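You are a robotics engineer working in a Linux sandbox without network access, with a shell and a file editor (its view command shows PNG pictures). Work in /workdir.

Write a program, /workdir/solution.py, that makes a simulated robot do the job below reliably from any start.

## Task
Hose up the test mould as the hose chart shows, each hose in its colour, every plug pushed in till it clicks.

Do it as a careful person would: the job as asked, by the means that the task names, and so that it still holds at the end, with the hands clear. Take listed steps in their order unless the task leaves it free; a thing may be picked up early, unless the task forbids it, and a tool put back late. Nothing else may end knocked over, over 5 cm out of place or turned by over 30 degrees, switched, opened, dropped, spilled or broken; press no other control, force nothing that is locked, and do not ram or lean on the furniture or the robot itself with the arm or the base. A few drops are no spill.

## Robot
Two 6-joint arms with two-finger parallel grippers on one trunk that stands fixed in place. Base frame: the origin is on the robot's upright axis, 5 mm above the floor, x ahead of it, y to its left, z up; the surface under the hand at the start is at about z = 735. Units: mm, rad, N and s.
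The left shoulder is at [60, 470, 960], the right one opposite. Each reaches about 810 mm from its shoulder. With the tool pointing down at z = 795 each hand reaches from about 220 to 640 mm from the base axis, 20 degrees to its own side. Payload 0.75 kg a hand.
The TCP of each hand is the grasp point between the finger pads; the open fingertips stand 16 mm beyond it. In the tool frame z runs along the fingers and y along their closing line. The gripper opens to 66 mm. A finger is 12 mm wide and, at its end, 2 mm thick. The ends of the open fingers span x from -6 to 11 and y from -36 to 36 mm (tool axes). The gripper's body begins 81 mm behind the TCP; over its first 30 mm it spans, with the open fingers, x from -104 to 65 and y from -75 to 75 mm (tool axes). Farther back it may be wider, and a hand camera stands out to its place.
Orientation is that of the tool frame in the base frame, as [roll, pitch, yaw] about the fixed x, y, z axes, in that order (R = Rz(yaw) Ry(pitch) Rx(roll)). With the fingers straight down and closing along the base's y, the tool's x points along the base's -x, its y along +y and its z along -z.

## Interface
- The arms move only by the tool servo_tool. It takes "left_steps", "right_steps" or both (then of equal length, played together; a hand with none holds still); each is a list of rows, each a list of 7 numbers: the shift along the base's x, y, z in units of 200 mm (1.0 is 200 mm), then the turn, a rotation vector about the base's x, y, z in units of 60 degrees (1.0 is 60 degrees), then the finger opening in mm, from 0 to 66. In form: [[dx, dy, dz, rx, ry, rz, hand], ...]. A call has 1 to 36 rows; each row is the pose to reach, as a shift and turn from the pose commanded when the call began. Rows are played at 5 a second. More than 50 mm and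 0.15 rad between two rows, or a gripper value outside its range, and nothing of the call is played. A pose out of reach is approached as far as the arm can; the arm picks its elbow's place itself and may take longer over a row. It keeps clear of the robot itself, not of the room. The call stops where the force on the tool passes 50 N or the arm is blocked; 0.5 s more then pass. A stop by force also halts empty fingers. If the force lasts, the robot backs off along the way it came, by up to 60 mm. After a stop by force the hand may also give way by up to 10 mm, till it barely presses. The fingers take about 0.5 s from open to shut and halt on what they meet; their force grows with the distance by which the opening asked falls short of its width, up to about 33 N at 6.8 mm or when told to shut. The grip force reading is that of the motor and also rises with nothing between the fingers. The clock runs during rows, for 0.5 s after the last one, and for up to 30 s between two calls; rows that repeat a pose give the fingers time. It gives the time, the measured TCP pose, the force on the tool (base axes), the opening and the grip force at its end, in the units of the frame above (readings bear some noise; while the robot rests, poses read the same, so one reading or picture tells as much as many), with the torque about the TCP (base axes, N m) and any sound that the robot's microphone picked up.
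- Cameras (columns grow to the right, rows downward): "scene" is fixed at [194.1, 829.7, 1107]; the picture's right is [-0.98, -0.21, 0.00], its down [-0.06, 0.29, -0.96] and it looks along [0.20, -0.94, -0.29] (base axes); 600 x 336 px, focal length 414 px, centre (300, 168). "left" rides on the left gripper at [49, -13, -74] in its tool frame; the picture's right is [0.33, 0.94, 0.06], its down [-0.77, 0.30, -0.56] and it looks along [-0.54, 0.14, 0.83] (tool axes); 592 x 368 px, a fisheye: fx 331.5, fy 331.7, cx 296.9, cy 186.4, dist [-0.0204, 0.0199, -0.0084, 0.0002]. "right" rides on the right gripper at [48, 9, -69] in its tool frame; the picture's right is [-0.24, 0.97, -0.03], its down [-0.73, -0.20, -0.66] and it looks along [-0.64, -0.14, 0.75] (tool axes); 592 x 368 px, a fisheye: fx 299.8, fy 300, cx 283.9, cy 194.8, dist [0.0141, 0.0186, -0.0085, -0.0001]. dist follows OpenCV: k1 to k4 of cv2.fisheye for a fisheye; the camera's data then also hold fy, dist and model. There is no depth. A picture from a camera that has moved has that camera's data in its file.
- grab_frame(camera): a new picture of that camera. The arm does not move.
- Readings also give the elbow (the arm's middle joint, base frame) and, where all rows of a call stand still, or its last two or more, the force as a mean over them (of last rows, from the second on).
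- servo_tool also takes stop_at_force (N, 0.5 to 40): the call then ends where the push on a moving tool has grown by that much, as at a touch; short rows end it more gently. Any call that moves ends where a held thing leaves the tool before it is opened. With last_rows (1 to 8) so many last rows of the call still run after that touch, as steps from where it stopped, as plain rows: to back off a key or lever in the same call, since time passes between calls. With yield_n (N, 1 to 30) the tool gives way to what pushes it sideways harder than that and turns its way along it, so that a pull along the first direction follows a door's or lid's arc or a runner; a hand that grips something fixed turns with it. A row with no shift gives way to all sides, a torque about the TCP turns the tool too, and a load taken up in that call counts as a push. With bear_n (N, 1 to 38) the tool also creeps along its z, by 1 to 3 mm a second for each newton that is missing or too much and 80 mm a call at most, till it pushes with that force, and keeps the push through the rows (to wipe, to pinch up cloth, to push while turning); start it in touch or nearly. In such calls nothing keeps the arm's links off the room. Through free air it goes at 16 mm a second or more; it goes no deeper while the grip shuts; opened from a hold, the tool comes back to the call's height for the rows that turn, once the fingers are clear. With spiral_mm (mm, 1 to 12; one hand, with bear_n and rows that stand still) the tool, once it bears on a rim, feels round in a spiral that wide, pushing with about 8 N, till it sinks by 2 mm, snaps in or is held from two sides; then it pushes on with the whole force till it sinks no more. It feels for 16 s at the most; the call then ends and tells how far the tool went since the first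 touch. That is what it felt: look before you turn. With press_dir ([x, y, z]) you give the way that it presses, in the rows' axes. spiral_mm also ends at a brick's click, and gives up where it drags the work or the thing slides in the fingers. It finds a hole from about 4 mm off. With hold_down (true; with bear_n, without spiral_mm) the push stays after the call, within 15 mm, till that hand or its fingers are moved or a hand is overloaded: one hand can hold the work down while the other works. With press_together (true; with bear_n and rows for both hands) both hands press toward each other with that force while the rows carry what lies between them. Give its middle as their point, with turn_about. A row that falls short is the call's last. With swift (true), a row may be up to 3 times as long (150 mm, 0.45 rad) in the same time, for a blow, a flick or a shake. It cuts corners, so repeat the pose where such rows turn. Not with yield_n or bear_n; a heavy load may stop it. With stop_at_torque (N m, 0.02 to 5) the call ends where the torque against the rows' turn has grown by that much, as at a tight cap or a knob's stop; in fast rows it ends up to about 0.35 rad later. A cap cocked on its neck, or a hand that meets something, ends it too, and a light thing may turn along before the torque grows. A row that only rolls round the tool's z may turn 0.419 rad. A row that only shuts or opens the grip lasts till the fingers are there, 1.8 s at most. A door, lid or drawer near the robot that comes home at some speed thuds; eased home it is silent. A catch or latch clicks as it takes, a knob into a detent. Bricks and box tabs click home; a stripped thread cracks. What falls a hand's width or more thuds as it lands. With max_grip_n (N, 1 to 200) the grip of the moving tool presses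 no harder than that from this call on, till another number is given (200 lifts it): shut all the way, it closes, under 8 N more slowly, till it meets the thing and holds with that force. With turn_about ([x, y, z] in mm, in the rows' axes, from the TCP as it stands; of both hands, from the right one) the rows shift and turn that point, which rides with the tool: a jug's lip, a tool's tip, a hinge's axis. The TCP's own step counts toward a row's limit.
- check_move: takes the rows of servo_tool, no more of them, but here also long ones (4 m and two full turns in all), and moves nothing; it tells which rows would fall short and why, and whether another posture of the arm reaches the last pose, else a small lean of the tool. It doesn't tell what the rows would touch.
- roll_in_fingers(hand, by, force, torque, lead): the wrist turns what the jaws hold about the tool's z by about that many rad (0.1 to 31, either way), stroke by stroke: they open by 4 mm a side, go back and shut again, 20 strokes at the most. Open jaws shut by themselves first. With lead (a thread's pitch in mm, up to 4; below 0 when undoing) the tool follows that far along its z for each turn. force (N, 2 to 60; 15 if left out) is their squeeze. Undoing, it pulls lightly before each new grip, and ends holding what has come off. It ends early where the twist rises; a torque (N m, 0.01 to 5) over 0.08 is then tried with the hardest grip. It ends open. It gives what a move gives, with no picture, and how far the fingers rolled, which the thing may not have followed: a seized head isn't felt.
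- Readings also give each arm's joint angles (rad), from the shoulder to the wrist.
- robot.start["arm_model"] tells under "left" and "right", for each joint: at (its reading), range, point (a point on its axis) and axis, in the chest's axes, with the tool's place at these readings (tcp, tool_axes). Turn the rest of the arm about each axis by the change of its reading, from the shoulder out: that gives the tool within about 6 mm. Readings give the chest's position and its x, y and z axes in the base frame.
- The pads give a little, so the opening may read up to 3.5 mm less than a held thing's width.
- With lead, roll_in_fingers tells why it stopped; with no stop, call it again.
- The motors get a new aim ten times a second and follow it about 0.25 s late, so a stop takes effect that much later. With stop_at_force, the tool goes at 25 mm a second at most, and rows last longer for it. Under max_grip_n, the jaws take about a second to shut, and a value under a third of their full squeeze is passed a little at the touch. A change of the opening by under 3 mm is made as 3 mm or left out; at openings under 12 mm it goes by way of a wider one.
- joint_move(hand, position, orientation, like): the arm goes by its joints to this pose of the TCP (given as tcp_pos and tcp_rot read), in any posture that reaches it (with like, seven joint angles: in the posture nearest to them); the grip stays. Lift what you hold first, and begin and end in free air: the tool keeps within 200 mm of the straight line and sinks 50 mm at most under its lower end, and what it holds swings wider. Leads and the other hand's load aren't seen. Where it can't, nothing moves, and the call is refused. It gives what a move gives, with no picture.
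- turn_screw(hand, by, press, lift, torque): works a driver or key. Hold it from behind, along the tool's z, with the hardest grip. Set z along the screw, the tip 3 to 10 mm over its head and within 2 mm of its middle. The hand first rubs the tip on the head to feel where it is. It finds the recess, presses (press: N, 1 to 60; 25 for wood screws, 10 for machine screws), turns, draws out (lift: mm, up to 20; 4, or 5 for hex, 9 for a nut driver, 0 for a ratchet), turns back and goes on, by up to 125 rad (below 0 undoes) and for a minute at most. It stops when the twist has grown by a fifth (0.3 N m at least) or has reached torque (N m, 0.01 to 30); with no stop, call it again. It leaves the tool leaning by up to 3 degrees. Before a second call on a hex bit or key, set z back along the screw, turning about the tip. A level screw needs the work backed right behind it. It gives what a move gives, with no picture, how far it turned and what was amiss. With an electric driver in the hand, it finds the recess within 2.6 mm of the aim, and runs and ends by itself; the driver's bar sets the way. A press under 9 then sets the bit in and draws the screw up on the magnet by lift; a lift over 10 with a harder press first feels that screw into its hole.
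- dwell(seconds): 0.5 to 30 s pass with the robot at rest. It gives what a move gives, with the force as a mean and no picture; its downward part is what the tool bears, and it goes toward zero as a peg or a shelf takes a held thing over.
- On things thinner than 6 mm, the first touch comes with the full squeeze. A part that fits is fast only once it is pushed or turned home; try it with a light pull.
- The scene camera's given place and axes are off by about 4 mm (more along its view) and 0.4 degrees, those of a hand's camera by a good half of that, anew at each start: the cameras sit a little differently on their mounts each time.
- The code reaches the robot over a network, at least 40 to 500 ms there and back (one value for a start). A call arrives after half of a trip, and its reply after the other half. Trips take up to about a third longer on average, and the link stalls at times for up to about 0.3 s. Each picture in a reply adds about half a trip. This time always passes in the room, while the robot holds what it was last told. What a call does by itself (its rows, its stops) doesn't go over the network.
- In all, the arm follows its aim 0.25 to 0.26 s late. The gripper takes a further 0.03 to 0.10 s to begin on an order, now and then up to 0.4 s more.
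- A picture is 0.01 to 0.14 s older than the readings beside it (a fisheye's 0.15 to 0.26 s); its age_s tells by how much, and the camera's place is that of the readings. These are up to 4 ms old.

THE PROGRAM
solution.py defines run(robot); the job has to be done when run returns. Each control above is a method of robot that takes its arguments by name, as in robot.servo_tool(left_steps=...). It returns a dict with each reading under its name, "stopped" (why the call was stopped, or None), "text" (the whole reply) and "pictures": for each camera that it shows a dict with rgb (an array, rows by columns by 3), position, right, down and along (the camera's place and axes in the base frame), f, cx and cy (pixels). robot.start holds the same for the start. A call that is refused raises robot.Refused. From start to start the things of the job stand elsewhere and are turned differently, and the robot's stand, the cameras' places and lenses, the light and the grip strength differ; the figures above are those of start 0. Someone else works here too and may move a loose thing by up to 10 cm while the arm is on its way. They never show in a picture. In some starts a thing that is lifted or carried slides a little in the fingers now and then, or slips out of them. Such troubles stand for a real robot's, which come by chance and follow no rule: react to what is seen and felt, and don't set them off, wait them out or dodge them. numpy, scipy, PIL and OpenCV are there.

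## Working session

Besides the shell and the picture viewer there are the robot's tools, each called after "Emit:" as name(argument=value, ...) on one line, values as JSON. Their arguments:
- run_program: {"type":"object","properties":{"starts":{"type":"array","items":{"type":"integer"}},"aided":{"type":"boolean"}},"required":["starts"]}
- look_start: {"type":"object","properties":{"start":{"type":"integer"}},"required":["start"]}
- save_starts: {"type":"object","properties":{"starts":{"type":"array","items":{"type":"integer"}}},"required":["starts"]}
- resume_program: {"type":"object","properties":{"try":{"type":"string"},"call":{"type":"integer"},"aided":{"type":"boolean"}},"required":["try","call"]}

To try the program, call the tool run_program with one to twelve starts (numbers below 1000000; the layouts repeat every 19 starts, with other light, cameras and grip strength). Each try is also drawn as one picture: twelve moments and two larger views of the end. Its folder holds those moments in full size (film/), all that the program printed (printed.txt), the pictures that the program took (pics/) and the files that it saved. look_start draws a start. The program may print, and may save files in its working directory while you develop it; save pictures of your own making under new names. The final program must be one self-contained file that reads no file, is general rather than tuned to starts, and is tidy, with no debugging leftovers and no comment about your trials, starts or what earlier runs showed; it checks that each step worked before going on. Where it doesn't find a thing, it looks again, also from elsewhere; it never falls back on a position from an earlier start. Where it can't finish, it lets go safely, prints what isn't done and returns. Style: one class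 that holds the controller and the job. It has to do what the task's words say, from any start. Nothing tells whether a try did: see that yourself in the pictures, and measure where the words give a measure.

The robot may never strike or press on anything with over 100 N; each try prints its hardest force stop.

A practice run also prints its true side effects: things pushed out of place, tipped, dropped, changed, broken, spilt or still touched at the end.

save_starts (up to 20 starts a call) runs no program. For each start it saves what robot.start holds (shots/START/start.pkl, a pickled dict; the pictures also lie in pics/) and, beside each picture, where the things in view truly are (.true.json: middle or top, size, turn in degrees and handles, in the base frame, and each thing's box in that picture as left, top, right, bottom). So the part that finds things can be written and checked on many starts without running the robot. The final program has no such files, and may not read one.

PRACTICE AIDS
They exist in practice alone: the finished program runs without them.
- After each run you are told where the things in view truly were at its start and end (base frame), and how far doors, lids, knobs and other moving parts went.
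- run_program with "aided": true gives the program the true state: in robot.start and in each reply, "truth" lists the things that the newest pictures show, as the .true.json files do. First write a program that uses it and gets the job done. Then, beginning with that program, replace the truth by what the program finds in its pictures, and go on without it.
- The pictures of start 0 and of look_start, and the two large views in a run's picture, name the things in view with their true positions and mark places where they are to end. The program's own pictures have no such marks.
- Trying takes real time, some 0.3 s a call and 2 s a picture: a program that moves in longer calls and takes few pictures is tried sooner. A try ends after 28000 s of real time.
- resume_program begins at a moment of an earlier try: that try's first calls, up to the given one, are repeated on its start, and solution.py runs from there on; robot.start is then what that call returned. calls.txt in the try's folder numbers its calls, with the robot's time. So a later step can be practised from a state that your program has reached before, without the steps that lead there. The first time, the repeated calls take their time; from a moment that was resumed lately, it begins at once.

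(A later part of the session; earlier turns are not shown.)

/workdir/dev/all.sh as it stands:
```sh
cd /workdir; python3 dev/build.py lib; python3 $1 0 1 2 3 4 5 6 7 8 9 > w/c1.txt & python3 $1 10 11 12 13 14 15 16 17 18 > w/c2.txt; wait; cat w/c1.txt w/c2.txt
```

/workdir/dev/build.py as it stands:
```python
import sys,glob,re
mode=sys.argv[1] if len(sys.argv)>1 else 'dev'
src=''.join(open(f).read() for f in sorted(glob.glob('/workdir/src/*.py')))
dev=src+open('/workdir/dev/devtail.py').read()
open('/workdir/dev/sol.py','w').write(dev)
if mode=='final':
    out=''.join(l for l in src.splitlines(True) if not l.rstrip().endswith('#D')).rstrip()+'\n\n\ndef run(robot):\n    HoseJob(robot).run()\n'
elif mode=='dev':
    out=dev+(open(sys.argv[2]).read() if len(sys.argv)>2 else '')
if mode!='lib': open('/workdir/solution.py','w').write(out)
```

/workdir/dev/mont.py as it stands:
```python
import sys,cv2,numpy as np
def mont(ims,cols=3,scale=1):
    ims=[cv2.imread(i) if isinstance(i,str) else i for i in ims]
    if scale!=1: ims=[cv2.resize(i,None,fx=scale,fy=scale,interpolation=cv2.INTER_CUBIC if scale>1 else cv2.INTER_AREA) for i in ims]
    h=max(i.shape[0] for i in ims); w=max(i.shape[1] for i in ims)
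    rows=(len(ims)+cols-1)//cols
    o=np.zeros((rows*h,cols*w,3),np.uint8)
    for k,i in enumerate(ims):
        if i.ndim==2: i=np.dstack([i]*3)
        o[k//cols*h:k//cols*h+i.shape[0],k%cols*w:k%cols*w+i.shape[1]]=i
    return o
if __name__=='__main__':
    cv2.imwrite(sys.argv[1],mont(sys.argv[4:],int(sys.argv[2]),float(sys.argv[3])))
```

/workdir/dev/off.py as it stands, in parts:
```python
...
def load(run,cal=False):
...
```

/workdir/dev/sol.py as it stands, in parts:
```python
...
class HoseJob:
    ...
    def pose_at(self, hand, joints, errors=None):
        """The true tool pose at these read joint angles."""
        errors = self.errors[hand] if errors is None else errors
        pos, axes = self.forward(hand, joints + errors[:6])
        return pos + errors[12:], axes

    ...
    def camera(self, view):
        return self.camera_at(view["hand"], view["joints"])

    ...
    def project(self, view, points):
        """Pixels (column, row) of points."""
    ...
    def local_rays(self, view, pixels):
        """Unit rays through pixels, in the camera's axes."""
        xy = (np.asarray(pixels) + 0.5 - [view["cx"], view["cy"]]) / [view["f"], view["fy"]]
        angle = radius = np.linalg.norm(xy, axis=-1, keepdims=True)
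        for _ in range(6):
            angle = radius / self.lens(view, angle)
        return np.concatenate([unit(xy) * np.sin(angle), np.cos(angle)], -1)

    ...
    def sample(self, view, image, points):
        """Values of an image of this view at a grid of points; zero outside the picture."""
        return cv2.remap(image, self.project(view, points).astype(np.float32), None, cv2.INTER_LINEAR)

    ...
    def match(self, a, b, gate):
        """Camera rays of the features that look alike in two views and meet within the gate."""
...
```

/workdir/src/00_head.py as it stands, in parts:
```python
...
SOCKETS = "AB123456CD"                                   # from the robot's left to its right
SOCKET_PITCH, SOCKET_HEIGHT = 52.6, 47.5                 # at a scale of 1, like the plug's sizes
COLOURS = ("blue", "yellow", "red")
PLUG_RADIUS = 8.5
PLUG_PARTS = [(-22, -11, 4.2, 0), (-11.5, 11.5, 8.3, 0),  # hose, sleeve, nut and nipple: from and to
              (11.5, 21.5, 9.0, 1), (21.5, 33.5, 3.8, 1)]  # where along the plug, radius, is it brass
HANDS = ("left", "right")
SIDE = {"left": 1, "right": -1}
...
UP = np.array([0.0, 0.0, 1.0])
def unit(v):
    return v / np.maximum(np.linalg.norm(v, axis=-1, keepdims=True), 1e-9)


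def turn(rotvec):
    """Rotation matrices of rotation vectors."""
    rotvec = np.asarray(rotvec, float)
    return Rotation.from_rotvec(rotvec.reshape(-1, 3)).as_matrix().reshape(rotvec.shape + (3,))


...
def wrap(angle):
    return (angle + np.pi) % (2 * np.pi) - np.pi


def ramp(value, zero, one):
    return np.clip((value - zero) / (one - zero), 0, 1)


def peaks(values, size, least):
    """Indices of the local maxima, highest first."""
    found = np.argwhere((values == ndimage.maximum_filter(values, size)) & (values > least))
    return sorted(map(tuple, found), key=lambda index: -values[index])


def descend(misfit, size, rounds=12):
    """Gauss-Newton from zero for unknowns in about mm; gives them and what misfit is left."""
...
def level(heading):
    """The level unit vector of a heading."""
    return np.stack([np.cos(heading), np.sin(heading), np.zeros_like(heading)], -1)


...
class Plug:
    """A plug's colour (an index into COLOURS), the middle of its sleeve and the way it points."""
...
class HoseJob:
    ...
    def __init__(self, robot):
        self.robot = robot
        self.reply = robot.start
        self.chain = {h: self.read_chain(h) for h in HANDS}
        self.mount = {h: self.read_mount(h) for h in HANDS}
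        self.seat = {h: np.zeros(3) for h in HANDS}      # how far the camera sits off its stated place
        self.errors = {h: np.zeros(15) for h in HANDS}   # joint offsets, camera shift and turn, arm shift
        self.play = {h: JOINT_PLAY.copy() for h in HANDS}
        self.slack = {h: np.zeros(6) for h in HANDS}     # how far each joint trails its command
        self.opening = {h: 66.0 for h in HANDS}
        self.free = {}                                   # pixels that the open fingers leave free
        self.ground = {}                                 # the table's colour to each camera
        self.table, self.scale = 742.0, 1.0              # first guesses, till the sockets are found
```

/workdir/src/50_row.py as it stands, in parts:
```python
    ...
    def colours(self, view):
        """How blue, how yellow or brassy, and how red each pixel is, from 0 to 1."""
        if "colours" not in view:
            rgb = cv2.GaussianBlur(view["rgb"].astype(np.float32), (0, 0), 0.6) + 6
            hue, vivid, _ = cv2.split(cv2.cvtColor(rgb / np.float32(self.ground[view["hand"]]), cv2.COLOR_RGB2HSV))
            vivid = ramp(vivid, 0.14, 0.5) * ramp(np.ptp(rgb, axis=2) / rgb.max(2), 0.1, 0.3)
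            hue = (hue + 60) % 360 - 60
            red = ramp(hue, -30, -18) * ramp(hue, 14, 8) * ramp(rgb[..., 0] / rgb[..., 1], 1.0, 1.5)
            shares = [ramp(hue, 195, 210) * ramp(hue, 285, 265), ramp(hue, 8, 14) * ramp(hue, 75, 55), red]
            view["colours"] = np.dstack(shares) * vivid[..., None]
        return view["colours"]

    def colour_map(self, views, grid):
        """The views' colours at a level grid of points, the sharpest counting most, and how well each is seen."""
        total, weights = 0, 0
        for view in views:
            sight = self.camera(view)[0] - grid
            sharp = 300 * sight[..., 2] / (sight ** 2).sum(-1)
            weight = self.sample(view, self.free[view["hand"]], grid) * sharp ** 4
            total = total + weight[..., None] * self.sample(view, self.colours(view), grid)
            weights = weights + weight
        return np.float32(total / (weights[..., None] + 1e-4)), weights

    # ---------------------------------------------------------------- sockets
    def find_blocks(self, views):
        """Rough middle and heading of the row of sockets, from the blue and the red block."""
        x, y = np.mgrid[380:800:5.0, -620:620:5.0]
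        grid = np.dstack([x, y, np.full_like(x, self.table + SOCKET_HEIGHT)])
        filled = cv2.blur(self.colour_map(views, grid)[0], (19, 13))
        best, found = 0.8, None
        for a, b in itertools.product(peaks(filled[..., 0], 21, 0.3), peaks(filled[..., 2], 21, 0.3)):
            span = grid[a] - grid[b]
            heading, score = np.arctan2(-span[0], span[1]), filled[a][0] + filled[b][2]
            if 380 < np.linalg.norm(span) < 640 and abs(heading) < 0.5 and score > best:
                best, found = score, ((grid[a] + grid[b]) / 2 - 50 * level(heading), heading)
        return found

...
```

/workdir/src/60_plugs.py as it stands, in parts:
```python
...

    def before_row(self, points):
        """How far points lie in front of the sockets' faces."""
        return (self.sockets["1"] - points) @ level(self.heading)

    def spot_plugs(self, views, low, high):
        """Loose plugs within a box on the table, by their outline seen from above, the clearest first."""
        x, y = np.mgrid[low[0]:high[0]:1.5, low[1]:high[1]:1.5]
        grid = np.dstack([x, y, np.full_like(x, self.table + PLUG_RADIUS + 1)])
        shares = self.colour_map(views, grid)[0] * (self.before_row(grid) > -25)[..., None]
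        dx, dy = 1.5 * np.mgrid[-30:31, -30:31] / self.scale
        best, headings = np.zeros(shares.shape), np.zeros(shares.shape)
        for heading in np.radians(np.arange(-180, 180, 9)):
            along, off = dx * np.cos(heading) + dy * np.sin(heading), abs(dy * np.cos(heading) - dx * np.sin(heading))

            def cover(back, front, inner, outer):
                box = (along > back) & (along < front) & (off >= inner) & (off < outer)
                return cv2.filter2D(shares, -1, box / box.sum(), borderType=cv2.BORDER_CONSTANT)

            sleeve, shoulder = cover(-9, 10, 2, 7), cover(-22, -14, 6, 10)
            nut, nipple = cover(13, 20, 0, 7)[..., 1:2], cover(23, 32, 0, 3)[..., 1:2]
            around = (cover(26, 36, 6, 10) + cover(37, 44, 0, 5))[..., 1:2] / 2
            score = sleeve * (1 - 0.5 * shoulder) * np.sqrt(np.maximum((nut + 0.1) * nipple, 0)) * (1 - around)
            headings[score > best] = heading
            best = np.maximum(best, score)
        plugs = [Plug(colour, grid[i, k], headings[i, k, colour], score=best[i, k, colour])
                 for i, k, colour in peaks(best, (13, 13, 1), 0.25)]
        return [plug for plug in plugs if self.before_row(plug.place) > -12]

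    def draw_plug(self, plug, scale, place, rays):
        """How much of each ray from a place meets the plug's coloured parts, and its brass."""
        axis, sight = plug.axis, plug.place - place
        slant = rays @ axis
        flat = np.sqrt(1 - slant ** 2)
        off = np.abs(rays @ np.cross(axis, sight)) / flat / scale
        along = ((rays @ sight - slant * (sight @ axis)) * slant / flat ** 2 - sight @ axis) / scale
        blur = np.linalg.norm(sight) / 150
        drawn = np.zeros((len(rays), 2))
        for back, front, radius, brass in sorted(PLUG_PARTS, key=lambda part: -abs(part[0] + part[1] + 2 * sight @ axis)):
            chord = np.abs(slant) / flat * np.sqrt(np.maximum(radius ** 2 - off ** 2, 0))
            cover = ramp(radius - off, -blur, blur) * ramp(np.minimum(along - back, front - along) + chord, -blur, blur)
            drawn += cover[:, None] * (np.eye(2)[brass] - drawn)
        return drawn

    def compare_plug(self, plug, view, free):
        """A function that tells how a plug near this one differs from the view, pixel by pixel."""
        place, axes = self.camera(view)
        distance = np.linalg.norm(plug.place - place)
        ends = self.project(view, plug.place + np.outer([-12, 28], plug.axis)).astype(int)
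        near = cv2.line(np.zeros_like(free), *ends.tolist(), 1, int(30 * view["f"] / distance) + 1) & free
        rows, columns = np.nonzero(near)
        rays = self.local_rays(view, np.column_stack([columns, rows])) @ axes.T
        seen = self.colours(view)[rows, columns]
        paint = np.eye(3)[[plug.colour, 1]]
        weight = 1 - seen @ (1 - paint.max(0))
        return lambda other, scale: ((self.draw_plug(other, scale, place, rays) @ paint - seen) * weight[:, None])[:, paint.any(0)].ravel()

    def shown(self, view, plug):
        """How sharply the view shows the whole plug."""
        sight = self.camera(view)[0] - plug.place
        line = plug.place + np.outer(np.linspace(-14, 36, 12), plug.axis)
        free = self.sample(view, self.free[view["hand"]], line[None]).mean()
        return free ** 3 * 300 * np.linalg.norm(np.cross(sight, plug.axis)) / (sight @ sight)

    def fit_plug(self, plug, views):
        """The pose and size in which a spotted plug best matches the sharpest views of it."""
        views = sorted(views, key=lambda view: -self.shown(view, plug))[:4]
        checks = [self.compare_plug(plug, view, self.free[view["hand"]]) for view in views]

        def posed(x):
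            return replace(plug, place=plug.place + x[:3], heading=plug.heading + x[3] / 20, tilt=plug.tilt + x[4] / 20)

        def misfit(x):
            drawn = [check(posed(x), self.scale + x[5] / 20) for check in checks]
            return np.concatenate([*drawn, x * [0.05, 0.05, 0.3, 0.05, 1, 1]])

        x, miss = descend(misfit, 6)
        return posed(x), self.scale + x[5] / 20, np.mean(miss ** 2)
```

View /workdir/w/a.png

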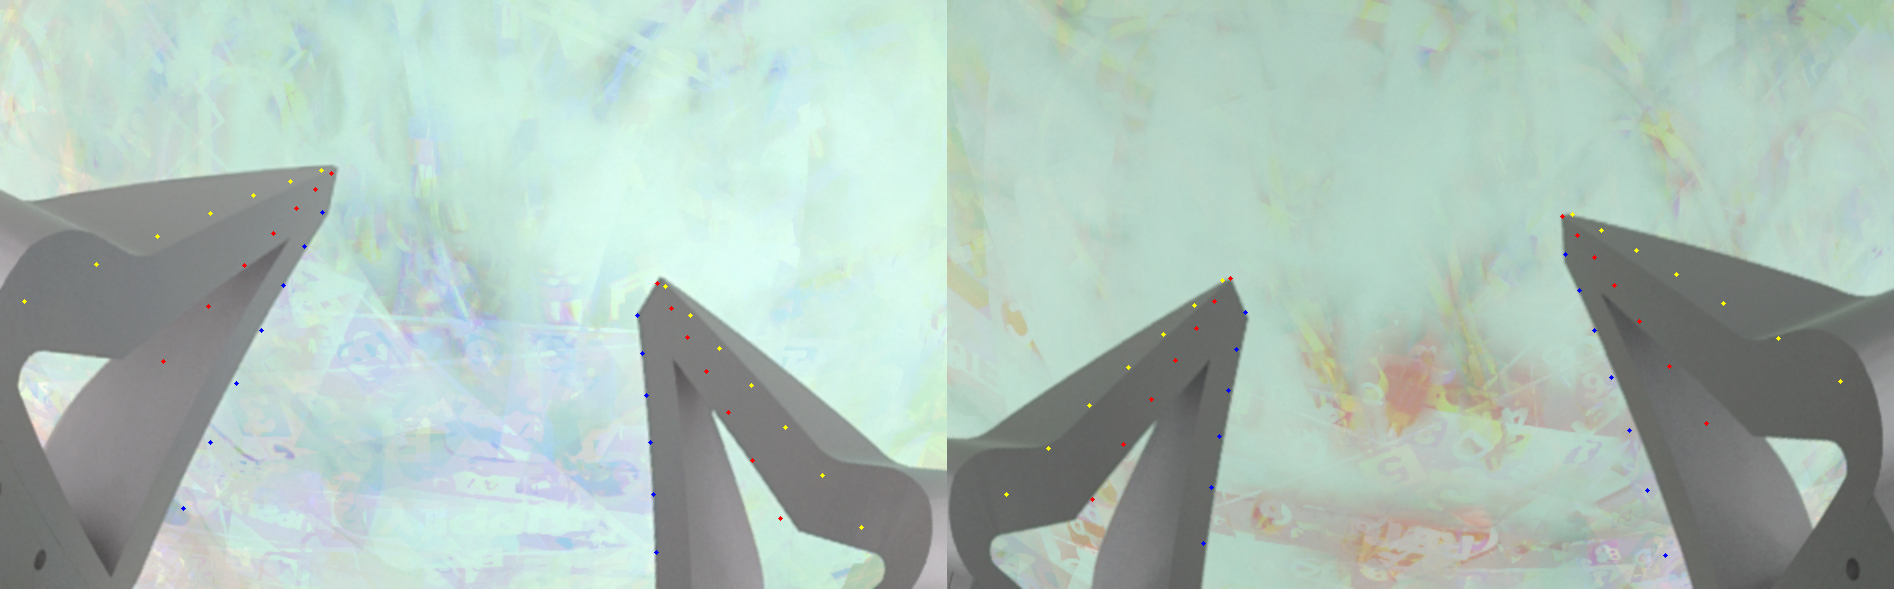

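```bash
cd /workdir && cat > dev/t12.py <<'EOF'
from off import *
j,V=load(0,2); v=V[0]; p,R=j.pose_at('left',v['joints'])
for n,a,b in (('apex',(290,238),(673,360)),('hole',(120,358),(798,529)),('knee',(150,253),(815,456)),('outer',(35,201),(890,464)),('obt',(328,213),(638,313)),('tip',(337,168),(659,277))):
    r=least_squares(lambda X:np.r_[j.project(v,p+R@(X*[1,-1,1]))+.5-np.array(a)/1.6,j.project(v,p+R@X)+.5-np.array(b)/1.6],[5,34,0.]); print(n,r.x,r.fun.round(1))
c,A=j.camera(v); c=R.T@(c-p)
def plane(a,b,s):
    r=j.local_rays(v,np.array([a,b])/1.6-.5)@A.T@R; n=np.cross(*r); return n*[1,s,1],n@c
for nm,l,r in (('outer edge',((330,166),(35,201)),((664,278),(890,464))),('front inner edge',((328,213),(135,585)),((638,313),(655,585)))):
    (n1,d1),(n2,d2)=plane(*l,-1),plane(*r,1); print(nm,[np.linalg.solve([n1,n2,[0,0,1]],[d1,d2,z]).round(1) for z in (17,0,-20,-40)])
EOF
python3 dev/t12.py
```

```text
apex [ 3.93 34.23 -2.32] [-0.   0.1  0.  -0.1]
hole [ 11.38  39.03 -42.57] [ 0.2 -0.5 -0.1  0.7]
knee [ 17.96  39.95 -34.78] [-0.6  1.6  0.5 -2.2]
outer [ 20.51  54.72 -36.22] [-0.3  0.9  0.3 -1.3]
obt [ 0.8  32.4  15.17] [ 0.1 -0.5 -0.2  0.5]
tip [ 9.57 32.93 16.46] [ 0.1 -0.3 -0.1  0.3]
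outer edge [array([10.4, 31.5, 17. ]), array([13.2, 40. ,  0. ]), array([ 16.6,  50. , -20. ]), array([ 20.,  60., -40.])]
front inner edge [array([ 1.9, 32.1, 17. ]), array([-4.5, 33.8,  0. ]), array([-12.1,  35.8, -20. ]), array([-19.6,  37.9, -40. ])]
```

```bash
cd /workdir
cat > src/55_bench.py <<'EOF'
    def row_frame(self):
        """The middle of the row of sockets, and as columns the ways into them, to their left and up."""
        return (self.sockets["3"] + self.sockets["4"]) / 2, turn(self.heading * UP)

    def solids(self):
        """Lowest and highest corners, in the row's frame, of the mould, the blocks and the sockets."""
        middle, axes = self.row_frame()
        at = {name: (place - middle) @ axes for name, place in self.sockets.items()}
        boxes = [np.array(MOULD_BOX) * self.scale]
        boxes += [(at[a] + at[b]) / 2 + np.array(BLOCK_BOX) * self.scale for a, b in ("AB", "CD")]
        boxes += [at[name] + np.array(PLUGGED_BOX if name in self.filled else SOCKET_BOX) * self.scale for name in SOCKETS]
        return np.array(boxes)

    def clearance(self, points):
        """The distance from points to the nearest solid."""
        middle, axes = self.row_frame()
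        local = (points - middle) @ axes
        return np.min([np.maximum(low - local, local - high).max(-1) for low, high in self.solids()], axis=0)

    def unhidden(self, view):
        """The pixels in which neither a finger nor a solid is seen."""
        if not self.sockets:
            return self.free[view["hand"]]
        if "unhidden" not in view:
            middle, axes = self.row_frame()
            view["unhidden"] = self.free[view["hand"]].copy()
            for box in self.solids():
                corners = middle + np.array(list(itertools.product(*box.T))) @ axes.T
                for face in ((0, 1, 3, 2), (1, 3, 7, 5), (0, 1, 5, 4), (2, 3, 7, 6)):
                    edges = np.linspace(corners[list(face)], corners[np.roll(face, -1)], 12, axis=1)
                    cv2.fillPoly(view["unhidden"], [self.project(view, np.vstack(edges)).round().astype(np.int32)], 0)
        return view["unhidden"]

EOF
python3 - <<'EOF'
import sys; sys.path.insert(0,'dev'); from ed import sub
sub('src/00_head.py','COLOURS = (','''MOULD_BOX = (15, -178, -60), (200, 178, 43)
BLOCK_BOX = (16, -62, -60), (85, 62, 38)
SOCKET_BOX = (-1, -12, -12), (20, 12, 12)
PLUGGED_BOX = (-33, -11, -11), (20, 11, 11)
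COLOURS = (''')
sub('src/00_head.py',"        self.table, self.scale =","        self.sockets, self.heading = {}, 0.0             # the faces' middles, and the way into them\n        self.filled = set()                              # the sockets in which a plug has clicked\n        self.table, self.scale =")
sub('src/00_head.py','''(-22, -11, 4.2, 0), (-11.5, 11.5, 8.3, 0),''','''(-24, -11, 4.4, 0), (-12.0, 12.0, 8.7, 0),''')
sub('src/00_head.py','''(11.5, 21.5, 9.0, 1), (21.5, 33.5, 3.8, 1)''','''(12.0, 22.5, 9.4, 1), (22.5, 35.0, 4.0, 1)''')
sub('src/50_row.py','''        """The views' colours at a level grid of points, the sharpest counting most, and how well each is seen."""
        total, weights = 0, 0
        for view in views:
            sight = self.camera(view)[0] - grid
            sharp = 300 * sight[..., 2] / (sight ** 2).sum(-1)
            weight = self.sample(view, self.free[view["hand"]], grid) * sharp ** 4
            total = total + weight[..., None] * self.sample(view, self.colours(view), grid)
            weights = weights + weight
        return np.float32(total / (weights[..., None] + 1e-4)), weights
''','''        """The views' colours at an even, level grid of points, the sharpest view counting most."""
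        coarse = cv2.resize(grid, None, fx=0.2, fy=0.2)
        total, weights = 0, 1e-4
        for view in views:
            sight = self.camera(view)[0] - coarse
            sharp = 300 * sight[..., 2] / (sight ** 2).sum(-1)
            pixels, weight = (cv2.resize(np.float32(a), grid.shape[1::-1]) for a in (self.project(view, coarse), sharp ** 4))
            weight = (weight * cv2.remap(self.unhidden(view), pixels, None, cv2.INTER_NEAREST))[..., None]
            total = total + weight * cv2.remap(self.colours(view), pixels, None, cv2.INTER_LINEAR)
            weights = weights + weight
        return total / weights
''')
sub('src/50_row.py',"self.colour_map(views, grid)[0], (19, 13)","self.colour_map(views, grid), (19, 13)")
s=open('src/60_plugs.py').read()
a=s.index("    def before_row"); b=s.index("    def draw_plug")
s=s[:a]+'''    def spot_plugs(self, views, low, high):
        """What may be loose plugs within a box on the table, by their outline from above, the clearest first."""
        x, y = np.mgrid[low[0]:high[0]:1.0, low[1]:high[1]:1.0]
        grid = np.dstack([x, y, np.full_like(x, self.table + PLUG_RADIUS + 1)])
        shares = self.colour_map(views, grid)
        headings = np.radians(np.arange(-180, 180, 8))
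        plugs = []
        for colour in range(3):
            thick = cv2.GaussianBlur(shares[..., colour], (0, 0), 4.5 * self.scale)
            spots = 2 * np.argwhere((thick > 0.66)[::2, ::2])

            def cover(share, alongs, offs):
                local = self.scale * np.add.outer(alongs, 1j * np.outer([-1, 1], offs)).ravel()
                at = (spots @ [1, 1j])[:, None, None] + np.outer(np.exp(1j * headings), local)
                return ndimage.map_coordinates(shares[..., share], [at.real, at.imag], order=0).mean(-1)

            sleeve = cover(colour, [-7, 0, 8], [5.5]) * (1 - 0.5 * cover(colour, [-17], [8]))
            brass = (cover(1, [16], [1.5, 6]) + 0.1) * cover(1, [25, 30], [1])
            score = sleeve * np.sqrt(brass) * (1 - cover(1, [30], [8]) / 2 - cover(1, [40], [1]) / 2)
            best, heading = np.zeros((2, *x.shape))
            best[tuple(spots.T)], heading[tuple(spots.T)] = score.max(1), headings[score.argmax(1)]
            plugs += [Plug(colour, grid[p], heading[p], score=best[p]) for p in peaks(best, 19, 0.25)]
        return sorted(plugs, key=lambda plug: -plug.score)

'''+s[b:]
s=s[:s.index("    def shown")]+'''    def shown(self, view, plug):
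        """How sharply the view shows the whole plug."""
        sight = self.camera(view)[0] - plug.place
        line = plug.place + np.outer(np.linspace(-14, 36, 12), plug.axis)
        free = self.sample(view, self.unhidden(view), line[None]).mean()
        return free ** 2 * 300 * np.linalg.norm(np.cross(sight, plug.axis)) / (sight @ sight)

    def fit_plug(self, plug, views):
        """The spotted plug in the pose that best matches the sharpest views, scored by that match."""
        views = sorted((v for v in views if self.shown(v, plug) > 0.1), key=lambda v: -self.shown(v, plug))[:4]
        if not views:
            return replace(plug, score=0.0)
        checks = [self.compare_plug(plug, view, self.unhidden(view)) for view in views]

        def posed(x):
            return replace(plug, place=plug.place + x[:3], heading=plug.heading + x[3] / 20, tilt=plug.tilt + x[4] / 20)

        def misfit(x):
            lying = [0.3 * (posed(x).place[2] - self.table - PLUG_RADIUS * self.scale), 20 * posed(x).tilt]
            return np.concatenate([*(check(posed(x)) for check in checks), lying, 0.05 * x])

        x, miss = descend(misfit, 5)
        return replace(posed(x), score=1 - np.mean(miss ** 2) * (1 if plug.colour == 1 else 2) / 0.3)

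    def find_plugs(self, views, low, high):
        """The loose plugs within a box on the table, the best match first."""
        fitted = [self.fit_plug(plug, views) for plug in self.spot_plugs(views, low, high)[:40]]
        plugs = []
        for plug in sorted(fitted, key=lambda plug: -plug.score):
            if plug.score > 0.1 and all(np.linalg.norm(plug.place + 6 * plug.axis - other.place - 6 * other.axis) > 12 for other in plugs):
                plugs.append(plug)
        return plugs

'''
s=s.replace("def draw_plug(self, plug, scale, place","def draw_plug(self, plug, place").replace("/ scale\n","/ self.scale\n").replace("lambda other, scale: ((self.draw_plug(other, scale, ","lambda other: ((self.draw_plug(other, ")
open('src/60_plugs.py','w').write(s)
EOF
cat > dev/t10.py <<'EOF'
from off import *
ims=[]
for s in map(int,sys.argv[1:]):
    j,V=load(s,2); t=time.time(); T=[t for t in j.T if 'plug' in t['name']]; sc=T[0]['size'][2]/45
    TP=np.array([t['centre']-11*sc*level(np.radians(t['yaw']+90)) for t in T]); txt=''
    for W in (V[:3]+V[13:16],V):
        P=j.find_plugs(W,(120,-650),(680,650)); d=np.linalg.norm(np.array([p.place for p in P])[:,None]-TP,axis=2)+np.array([[20*abs(wrap(p.heading-np.radians(t['yaw']+90))) for t in T] for p in P])
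        good=np.zeros(len(P),bool); good[d.argmin(0)[d.min(0)<20]]=True
        txt+=' | %d/%d min %.2f false %s'%(good.sum(),len(T),min(p.score for p,g in zip(P,good) if g),' '.join(['%d:%.2f@%d'%(p.colour,p.score,dd.min()) for p,g,dd in zip(P,good,d) if not g][:2]))
    F=[P[i] for i in d.argmin(0)]; E=np.array([f.place for f in F])-TP
    print(s,'%.0fs'%(time.time()-t),txt,E.std(0).round(1),'z %.1f'%(np.median([f.place[2] for f in F])-j.table-8.5*j.scale))
    pickle.dump(F,open(f'w/plugs_{s}.pkl','wb'))
EOF
bash dev/all.sh dev/t10.py
```

```text
0 5s  | 7/10 min 0.75 false 1:0.93@69 1:0.93@67 | 7/10 min 0.69 false 1:0.92@70 1:0.70@438 [ 5.4 54.9  2.8] z 1.1
1 4s  | 8/10 min 0.34 false 1:0.95@76 1:0.95@76 | 7/10 min 0.81 false 1:0.96@76 1:0.93@76 [10.5 17.1  1.7] z -1.3
2 5s  | 8/10 min 0.66 false 1:0.93@73 1:0.87@73 | 10/10 min 0.60 false 1:0.60@15 1:0.45@183 [1.7 0.4 0.7] z 0.1
3 5s  | 8/10 min 0.88 false 1:0.94@76 1:0.94@77 | 8/10 min 0.85 false 1:0.95@76 1:0.93@77 [12.8 18.3  0.7] z -0.5
4 5s  | 8/10 min 0.89 false 1:0.93@70 1:0.92@70 | 8/10 min 0.87 false 1:0.95@69 1:0.95@70 [3.2 3.2 0.9] z -0.1
5 6s  | 8/10 min 0.86 false 1:0.91@72 1:0.90@72 | 8/10 min 0.84 false 1:0.94@73 1:0.92@73 [4.4 1.8 1. ] z -0.7
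6 6s  | 8/10 min 0.83 false 1:0.95@66 1:0.95@65 | 9/10 min 0.80 false 1:0.89@71 1:0.53@136 [3.5 2.1 3.5] z -1.3
7 5s  | 8/10 min 0.59 false 1:0.89@73 1:0.85@71 | 10/10 min 0.64 false 1:0.58@72 1:0.58@74 [0.7 0.6 1.5] z -0.3
8 6s  | 8/10 min 0.37 false 1:0.90@71 1:0.88@114 | 8/10 min 0.36 false 1:0.95@72 1:0.93@70 [1.5 3.5 1.3] z 1.9
9 4s  | 9/10 min 0.75 false 1:0.93@69 1:0.84@395 | 8/10 min 0.80 false 1:0.95@69 1:0.95@70 [4.4 0.9 2.2] z -0.8
10 5s  | 8/10 min 0.87 false 1:0.96@75 1:0.92@75 | 8/10 min 0.85 false 1:0.96@75 1:0.94@76 [15.  14.7  0.9] z -0.5
11 6s  | 10/10 min 0.74 false 1:0.82@465 1:0.65@67 | 9/10 min 0.75 false 1:0.95@72 1:0.82@465 [2.7 1.5 0.8] z -0.4
12 4s  | 9/10 min 0.85 false 1:0.90@70 1:0.74@431 | 8/10 min 0.86 false 1:0.95@71 1:0.94@70 [21.5 15.2  1.2] z -0.3
13 6s  | 8/10 min 0.68 false 1:0.91@65 1:0.70@170 | 8/10 min 0.36 false 1:0.94@67 1:0.94@66 [3.7 1.7 1.1] z -0.2
14 5s  | 8/10 min 0.85 false 1:0.92@74 1:0.89@73 | 8/10 min 0.86 false 1:0.95@73 1:0.91@72 [4.4 0.9 1.3] z -0.7
15 6s  | 8/10 min 0.76 false 1:0.92@75 1:0.92@75 | 9/10 min 0.84 false 1:0.89@76 1:0.53@114 [4.3 0.8 1. ] z -0.5
16 6s  | 8/10 min 0.88 false 1:0.95@74 1:0.92@73 | 8/10 min 0.85 false 1:0.96@75 1:0.94@74 [ 2.3 19.1  0.5] z -0.9
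17 5s  | 8/10 min 0.74 false 1:0.93@70 1:0.89@70 | 9/10 min 0.77 false 1:0.93@70 1:0.59@375 [ 8.4 18.6  1.2] z -0.3
18 6s  | 8/10 min 0.58 false 1:0.86@69 1:0.83@69 | 8/10 min 0.70 false 1:0.93@178 1:0.88@69 [ 2.8 10.4  1.5] z -0.7
```

```bash
cd /workdir && python3 - <<'EOF'
import sys; sys.path.insert(0,'dev'); from ed import sub
sub('src/60_plugs.py',"score=1 - np.mean(miss ** 2) * (1 if plug.colour == 1 else 2) / 0.3)","score=plug.score * (1 - np.mean(miss ** 2) * (1 if plug.colour == 1 else 2) / 0.3))")
sub('src/60_plugs.py',"(1 - cover(1, [30], [8]) / 2 - cover(1, [40], [1]) / 2)","(1 - 0.5 * cover(1, [30], [9])) * (1 - 0.7 * cover(1, [41], [1, 4]))")
EOF
bash dev/all.sh dev/t10.py; cat > dev/t12.py <<'EOF'
from off import *
ims=[]
for s in (0,1,2,7,8,13,18):
    j,V=load(s,2); F=pickle.load(open(f'w/plugs_{s}.pkl','rb')); F=sorted(F,key=lambda p:p.score)[:1]+[p for p in F if p.colour==1][:1]+[max(F,key=lambda p:p.score)]
    for p in F:
        v=max(V,key=lambda v:j.shown(v,p)); a,b=np.meshgrid(np.arange(-30,50,.4),np.arange(-20,20,.4)); G=p.place+a[...,None]*p.axis-b[...,None]*level(p.heading+np.pi/2); c=j.camera(v)[0]
        d=(j.draw_plug(p,c,unit(G.reshape(-1,3)-c))@np.eye(3)[[p.colour,1]]).reshape(G.shape)
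        ims.append(np.hstack([j.sample(v,v['rgb'],G)[...,::-1],255*j.sample(v,j.colours(v),G),255*d]).astype(np.uint8)); cv2.putText(ims[-1],'%d %.2f'%(s,p.score),(2,12),0,.4,(0,0,0))
cv2.imwrite('w/a.png',mont(ims,3))
EOF
python3 dev/t12.py
```

```text
0 5s  | 9/10 min 0.34 false 1:0.55@438 1:0.41@345 | 8/10 min 0.34 false 1:0.55@438 1:0.33@86 [ 4.  54.9  2.8] z 1.3
1 4s  | 10/10 min 0.25 false 1:0.33@375 1:0.23@39 | 10/10 min 0.56 false 1:0.23@71 1:0.14@115 [1.7 1.1 0.7] z -1.4
2 6s  | 10/10 min 0.44 false 1:0.74@309 1:0.44@67 | 10/10 min 0.50 false 1:0.41@266 1:0.36@15 [1.8 0.4 0.7] z 0.1
3 5s  | 10/10 min 0.44 false 1:0.35@491 1:0.35@419 | 10/10 min 0.82 false 1:0.35@491 1:0.28@420 [0.9 0.7 0.9] z -0.5
4 5s  | 10/10 min 0.68 false 1:0.30@343 1:0.30@218 | 10/10 min 0.78 false 1:0.20@290 1:0.19@270 [1.7 0.9 1.1] z 0.1
5 6s  | 10/10 min 0.73 false 1:0.40@356 1:0.34@355 | 10/10 min 0.72 false 1:0.40@356 1:0.34@355 [2.6 0.7 1. ] z -0.9
6 6s  | 10/10 min 0.55 false 1:0.57@367 1:0.32@392 | 10/10 min 0.47 false 1:0.32@392 1:0.25@363 [1.5 1.9 3.1] z -0.6
7 4s  | 10/10 min 0.62 false 1:0.44@74 1:0.37@453 | 10/10 min 0.67 false 1:0.24@74 1:0.18@155 [0.7 0.6 1.6] z -0.2
8 6s  | 10/10 min 0.31 false 1:0.45@408 1:0.36@388 | 10/10 min 0.32 false 1:0.41@408 1:0.38@383 [1.1 1.3 1.4] z 1.9
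9 4s  | 10/10 min 0.64 false 1:0.63@396 1:0.19@126 | 10/10 min 0.71 false 1:0.63@396 1:0.25@393 [1.6 0.9 2.2] z -0.8
10 5s  | 10/10 min 0.66 false 1:0.66@413 1:0.40@397 | 10/10 min 0.75 false 1:0.29@341 1:0.25@380 [1.9 0.9 1.1] z -0.4
11 5s  | 10/10 min 0.36 false 1:0.68@261 1:0.53@427 | 10/10 min 0.58 false 1:0.53@427 1:0.50@463 [0.4 1.  0.9] z -0.4
12 4s  | 10/10 min 0.77 false 1:0.48@378 1:0.21@186 | 10/10 min 0.80 false 1:0.21@186 1:0.13@188 [1.  0.9 1.1] z -0.3
13 6s  | 10/10 min 0.23 false 1:0.53@170 1:0.38@42 | 10/10 min 0.37 false 1:0.32@40 1:0.19@173 [1.1 1.2 1.1] z -0.1
14 5s  | 10/10 min 0.84 false 1:0.20@195 1:0.17@165 | 10/10 min 0.75 false 1:0.20@197 1:0.17@206 [0.7 0.6 1.3] z -0.5
15 6s  | 10/10 min 0.74 false 1:0.56@340 1:0.38@351 | 10/10 min 0.80 false 1:0.31@342 1:0.20@326 [2.5 0.8 1. ] z -0.5
16 6s  | 10/10 min 0.70 false 1:0.32@382 1:0.29@91 | 10/10 min 0.64 false 1:0.21@107 1:0.18@86 [0.5 0.7 0.4] z -0.9
17 4s  | 10/10 min 0.66 false 1:0.29@236 1:0.26@334 | 10/10 min 0.67 false 1:0.18@238 1:0.18@275 [0.8 1.1 1.2] z -0.3
18 5s  | 10/10 min 0.56 false 1:0.42@416 1:0.30@207 | 10/10 min 0.68 false 1:0.29@178 1:0.29@211 [0.9 0.7 1.5] z -0.7
```

View /workdir/w/a.png

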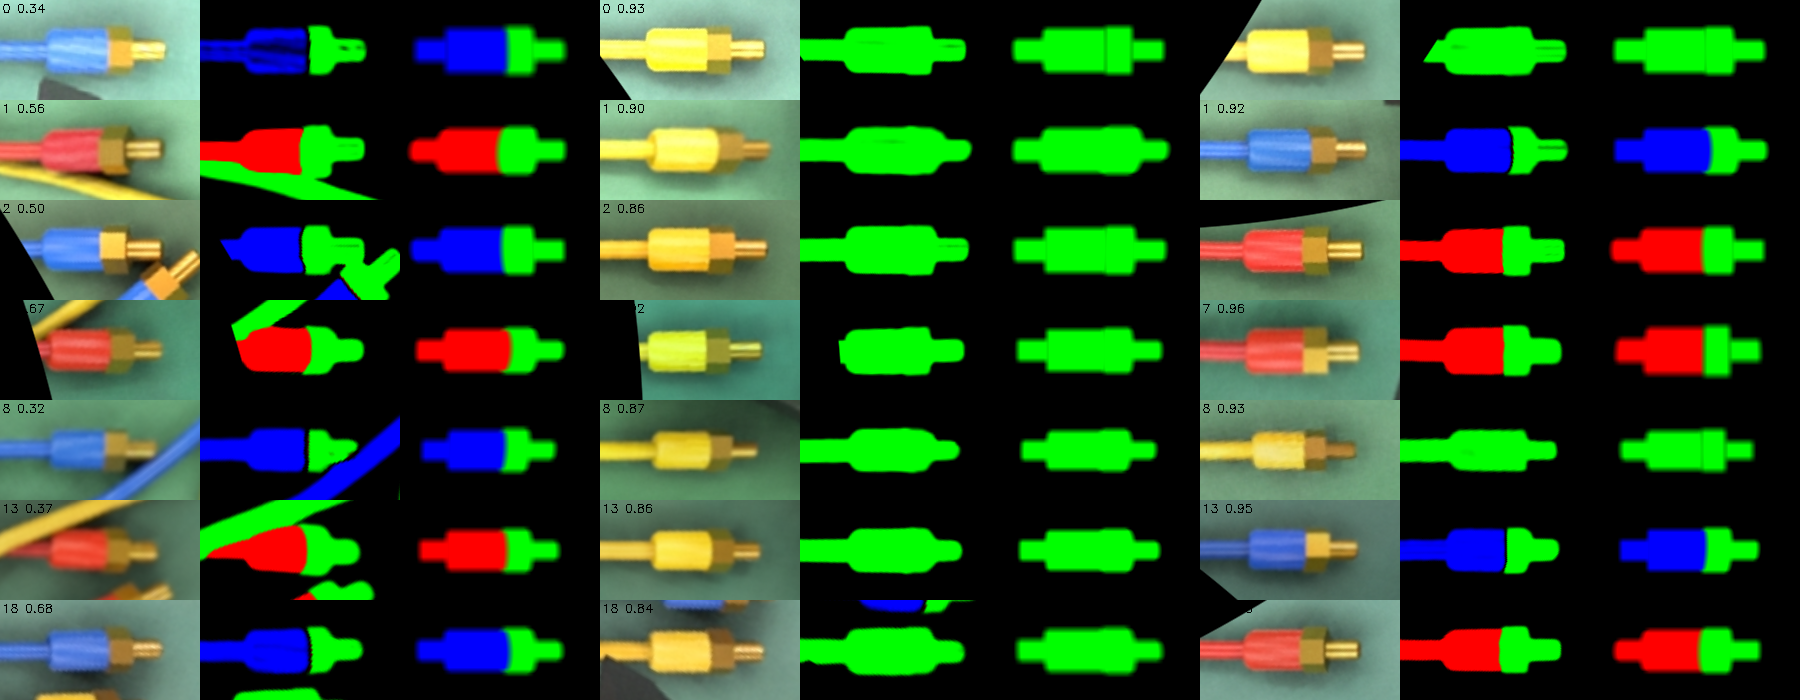

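```bash
cd /workdir && cat > src/65_hoses.py <<'EOF'
    # ---------------------------------------------------------------- hoses

    def map_hoses(self, views):
        """How much each colour looks like the middle of a hose, in a stack of layers over the table."""
        self.origin = np.array([*AREA[0], self.table + 4])
        x, y = np.mgrid[AREA[0][0]:AREA[1][0]:CELL[0], AREA[0][1]:AREA[1][1]:CELL[1]]
        layers = []
        for z in self.origin[2] + CELL[2] * np.arange(9):
            shares = self.colour_map(views, np.dstack([x, y, np.full_like(x, z)]))
            layers.append(cv2.GaussianBlur(shares, (0, 0), 1.3) * ramp(cv2.GaussianBlur(shares, (0, 0), 7), 0.95, 0.7))
        self.hoses = np.stack(layers, 2)

    def hose_at(self, points):
        """The three colours' shares at points."""
        at = np.moveaxis((points - self.origin) / CELL, -1, 0)
        return np.stack([ndimage.map_coordinates(self.hoses[..., c], at, order=1, mode="nearest") for c in range(3)], -1)

    def trace(self, plug, ends):
        """Follow the hose from a plug by a beam search; gives the least cost and that course to each end."""
        bends, rises = (a.ravel() for a in np.meshgrid([0, 0.06, -0.06, 0.13, -0.13, 0.25, -0.25, 0.45, -0.45], [0, 2, -2]))
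        courses = (plug.place - 14 * plug.axis)[None, None]
        headings, costs = np.array([plug.heading + np.pi]), np.zeros(1)
        found = {end: (np.inf, None) for end in ends}
        for _ in range(90):
            headings = headings[:, None] + bends
            places = courses[:, -1:] + np.sqrt(25 - rises ** 2)[:, None] * level(headings) + np.outer(rises, UP)
            shares, height = self.hose_at(places), places[..., 2] - self.origin[2]
            seen = np.maximum(shares[..., plug.colour], 0.6 * shares.max(-1))
            costs = costs[:, None] + np.maximum(0.9 - seen, 0) + 5 * bends ** 2 + 0.02 * abs(rises) + 0.001 * height + (height < -2)
            order = np.argsort(costs, axis=None)
            cells = np.dstack([places / [2, 2, 4], headings / 0.1]).reshape(-1, 4).round()[order] @ [1, 1e3, 1e6, 1e9]
            keep = np.unravel_index(order[np.sort(np.unique(cells, return_index=True)[1])[:900]], costs.shape)
            courses = np.concatenate([courses[keep[0]], places[keep][:, None]], 1)
            headings, costs = headings[keep], costs[keep]
            for end in ends:
                gap = np.linalg.norm((courses[:, -1] - end.place + 17 * end.axis) * [1, 1, 0.5], axis=1)
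                total = costs + (gap / 6) ** 2 + 5 * wrap(headings - end.heading) ** 2
                if total.min() < found[end][0]:
                    found[end] = total.min(), courses[total.argmin()]
        return found

EOF
python3 - <<'EOF'
import sys; sys.path.insert(0,'dev'); from ed import sub
sub('src/00_head.py','HANDS = (','''AREA = (80.0, -680.0), (700.0, 680.0)                     # in which hoses are looked for
CELL = np.array([2.0, 2.0, 6.0])                         # of the hose map
HANDS = (''')
sub('src/50_row.py',"            vivid = ramp(vivid, 0.14, 0.5) *","            vivid *= 1 + ramp(rgb[..., 2], 235, 258)\n            vivid = ramp(vivid, 0.14, 0.5) *")
EOF
cat > dev/t13.py <<'EOF'
from off import *
def ortho(j,V,z=None):
    x,y=np.mgrid[700:80:-2.,640:-640:-2.]; z=j.table+6 if z is None else z; G=np.dstack([x,y,z+0*x]); A=0; W=0
    for v in V:
        p=j.camera(v)[0]; d=np.linalg.norm(G-p,axis=2); w=((j.sample(v,j.free[v['hand']],G)>0)*((p[2]-z)/d**2*300)**8)[...,None]; A=A+w*j.sample(v,v['rgb'],G); W=W+w
    return (A/(W+1e-15)).astype(np.uint8)[...,::-1].copy()
def pix(p): return np.stack([(640-p[...,1])/2,(700-p[...,0])/2],-1).round().astype(np.int32)
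if __name__=='__main__':
  for s in map(int,sys.argv[1:]):
    j,V=load(s,2); F=pickle.load(open(f'w/plugs_{s}.pkl','rb')); t=time.time(); W=V[:3]+V[13:16]; j.map_hoses(W); t1=time.time(); im=ortho(j,W); txt=''
    for p in F:
        r=j.trace(p,[q for q in F if q is not p and q.colour==p.colour]); r=sorted(r.values(),key=lambda a:a[0])
        cv2.polylines(im,[pix(r[0][1])],False,(255,255,255)); txt+=' %.1f/%d'%(r[0][0],5*len(r[0][1]))+('(%.1f/%d)'%(r[1][0],5*len(r[1][1])) if len(r)>1 and r[1][0]<r[0][0]+6 else '')
    print(s,'%.1f %.1f'%(t1-t,time.time()-t1),'%.2f'%j.scale,txt); cv2.imwrite(f'w/o{s}.png',im)
EOF
bash dev/all.sh dev/t10.py | head -1; bash dev/all.sh dev/t13.py
```

```text
0 5s  | 10/10 min 0.40 false 1:0.55@438 1:0.41@345 | 10/10 min 0.45 false 1:0.55@438 1:0.33@86 [0.7 0.7 3.3] z 1.3
0 0.7 8.2 1.00  10.1/390 10.1/390 9.4/390 9.7/395 2.2/390 2.6/395 6.6/400 6.5/400 5.6/390 5.9/390
1 0.8 8.0 1.00  5.7/360(6.1/395) 5.8/395 5.2/360 6.5/395(6.9/430) 6.0/390 6.2/390 7.4/395 7.4/390 7.8/395 7.6/390
2 0.7 7.8 1.01  4.1/390 3.8/395 4.1/390 3.8/390 2.1/390 2.0/390 3.8/395 3.7/395 5.4/395 5.3/395
3 0.6 7.9 1.00  7.6/395 7.7/395 8.9/395 8.6/395 4.8/390 4.7/390 6.7/390 6.7/390 6.9/390 6.8/390
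4 0.6 8.4 1.02  4.6/395 4.5/395 7.6/395 7.4/395 2.8/390 2.7/390 4.2/395 4.1/395 4.4/390 4.3/390
5 0.6 8.1 0.95  6.6/395 6.1/395 5.6/390 5.5/390 1.9/385 2.0/390 2.8/390 2.8/390 3.1/390 2.8/390
6 0.7 8.0 0.95  6.4/395 6.0/395 5.6/395 5.2/395 3.3/390 3.5/390 15.0/385 15.2/385 11.3/395 10.6/395
7 0.6 7.9 0.96  3.2/365(3.5/390) 3.7/395 4.1/375(4.8/390) 3.2/365 4.0/390 4.2/395 8.7/390 9.3/390 6.6/395 6.7/395
8 0.6 8.0 0.88  4.3/395 4.3/390 4.1/390(5.1/455) 4.2/390(6.2/325) 2.2/385 2.2/385 7.9/385 7.5/390 7.4/385 7.2/385
9 0.7 8.1 0.94  11.2/390 11.2/390 6.3/395 6.3/395 2.3/390 2.1/390 5.4/390 5.5/390 5.0/395 5.0/395
10 0.7 8.3 0.96  8.1/390 8.4/390 14.2/395 14.2/390 3.9/390 4.0/395 11.5/395 11.3/395 8.2/390 8.1/390
11 0.7 7.9 0.91  12.2/390 12.0/390 10.1/390 10.1/390 2.3/390 2.4/390 8.5/390 8.4/390 6.2/390 6.1/390
12 0.7 8.2 0.98  12.0/390 12.4/395 11.1/390 11.3/390 2.6/390 2.7/395 7.5/390 7.4/390 6.8/390 6.7/390
13 0.7 8.1 0.92  11.0/390 10.6/390 10.1/390 9.6/390 2.0/390 1.9/390 7.4/390 7.2/390 3.8/390 3.9/385
14 0.7 8.2 1.00  7.0/400 7.0/395 6.3/395 6.2/395 2.1/390 2.0/390 5.1/350(5.7/390) 5.7/390(6.4/435) 4.7/350(5.5/390) 5.7/390(6.1/435)
15 0.7 8.7 0.94  3.8/395 3.8/390 3.6/390 3.8/395 3.6/390 3.8/390 4.8/375(5.6/395) 5.9/395 5.6/390 4.8/375(5.6/395)
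16 0.6 8.2 0.95  8.1/390 8.1/390 7.0/390 6.7/390 3.7/390 3.2/390 5.5/390 5.7/390 5.9/390 5.5/390
17 0.6 8.0 1.03  12.2/390 12.5/390 11.0/395 10.8/395 4.6/390 4.0/395 6.9/395 6.9/395 9.9/390 8.4/395
18 0.6 8.3 0.95  8.3/390 8.5/390 8.1/395 7.9/395 5.0/395 5.0/390 14.0/395 13.9/395 5.5/390 5.3/395
```

```bash
cd /workdir && python3 - <<'EOF'
import sys; sys.path.insert(0,'dev'); from ed import sub
sub('src/00_head.py','HANDS = (','''HOSE_LENGTH = 387.0                                      # from plug to plug
HANDS = (''')
sub('src/65_hoses.py',"for _ in range(90):","for length in np.arange(5, 1.12 * HOSE_LENGTH, 5):")
sub('src/65_hoses.py',"np.maximum(0.9 - seen, 0) +","(1 - seen) ** 2 +")
sub('src/65_hoses.py',"wrap(headings - end.heading) ** 2","wrap(headings - end.heading) ** 2 + ((length - HOSE_LENGTH) / 10) ** 2")
EOF
bash dev/all.sh dev/t13.py; python3 dev/mont.py w/a.png 3 1 w/o{1,7,14,15,18,6,4,12,16}.png
```

```text
0 0.7 7.9 1.00  5.5/390 5.4/390 5.1/395 5.4/395 3.1/390 3.0/395 4.6/395 4.6/390 4.2/390 4.2/390
1 0.6 7.9 1.00  4.3/390(8.3/375) 4.0/395 4.1/395(8.1/375) 4.2/395 4.7/390 4.9/395 4.6/390 5.2/390 4.7/390 4.8/390
2 0.7 7.3 1.01  3.3/390 3.3/390 3.5/395 3.5/390 2.4/390 2.4/395 3.8/395 3.7/395 4.2/395 4.1/395
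3 0.6 7.5 1.00  4.9/395 5.2/390 5.2/390 5.0/390 4.2/390 4.1/390 4.2/390 4.6/390 4.3/390 4.3/390
4 0.6 7.6 1.02  3.7/395 3.8/395 6.0/395 5.7/395 3.1/390 3.0/390 3.4/390 3.4/390 3.6/390 3.5/390
5 0.7 8.1 0.95  4.1/395 3.9/390 3.8/390 3.8/390 2.3/390 2.4/390 2.8/390 3.1/390 3.2/390 3.2/390
6 0.7 7.7 0.95  4.2/395 4.3/390 3.9/395 3.7/395 3.1/390 3.1/390 8.5/390 8.2/390 6.8/395 5.7/395
7 0.6 7.9 0.96  3.2/390(6.7/375) 3.2/390 3.4/390 6.6/375(8.1/380) 3.5/390 3.8/395 5.5/390 5.6/390 4.4/390 4.3/395
8 0.7 7.6 0.88  4.0/390 4.1/390 3.4/390 3.4/390 2.9/390 2.7/390 4.7/390 4.7/390 4.9/390 5.0/390
9 0.7 7.9 0.94  6.3/390 6.1/390 4.1/395 4.1/395 3.1/390 2.6/390 3.7/390 3.6/390 3.4/390 3.3/390
10 0.7 7.5 0.96  4.7/390 5.3/390 9.7/395 9.7/390 3.8/390 3.8/390 7.3/395 7.0/395 5.0/390 4.6/390
11 0.6 7.8 0.91  7.1/390 7.1/390 5.5/390 5.6/390 3.0/390 3.0/390 5.5/390 5.6/390 4.0/390 3.9/390
12 0.6 7.4 0.98  6.3/390 6.3/390 6.0/390 6.0/390 2.9/390 3.0/390 5.0/390 4.8/390 4.2/390 4.2/390
13 0.6 7.4 0.92  5.7/390 5.6/390 5.4/390 5.4/390 2.3/390 2.4/390 5.6/390 5.6/390 3.4/390 3.4/390
14 0.6 7.6 1.00  4.7/395 4.8/395 4.5/390 4.5/390 2.6/390 2.6/390 4.2/390 4.0/390 4.1/390 4.6/390
15 0.6 7.9 0.94  3.3/390 3.2/390 3.3/390 3.2/390 3.5/390 3.7/390 3.9/395(4.7/385) 4.1/395 3.8/390 3.8/390(5.0/385)
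16 0.7 7.9 0.95  5.0/395 5.1/390 4.8/390 4.9/390 3.9/390 3.4/390 4.0/390 4.3/390 3.9/390 3.8/390
17 0.7 7.6 1.03  6.7/390 6.6/390 6.0/395 5.7/395 4.3/390 4.1/390 4.5/395 4.5/395 6.6/390 5.4/395(10.2/410)
18 0.6 8.0 0.95  4.5/390 4.6/390 5.2/395 4.9/395 4.8/390 4.4/390 9.4/390 9.6/395 3.9/395 3.9/395
```

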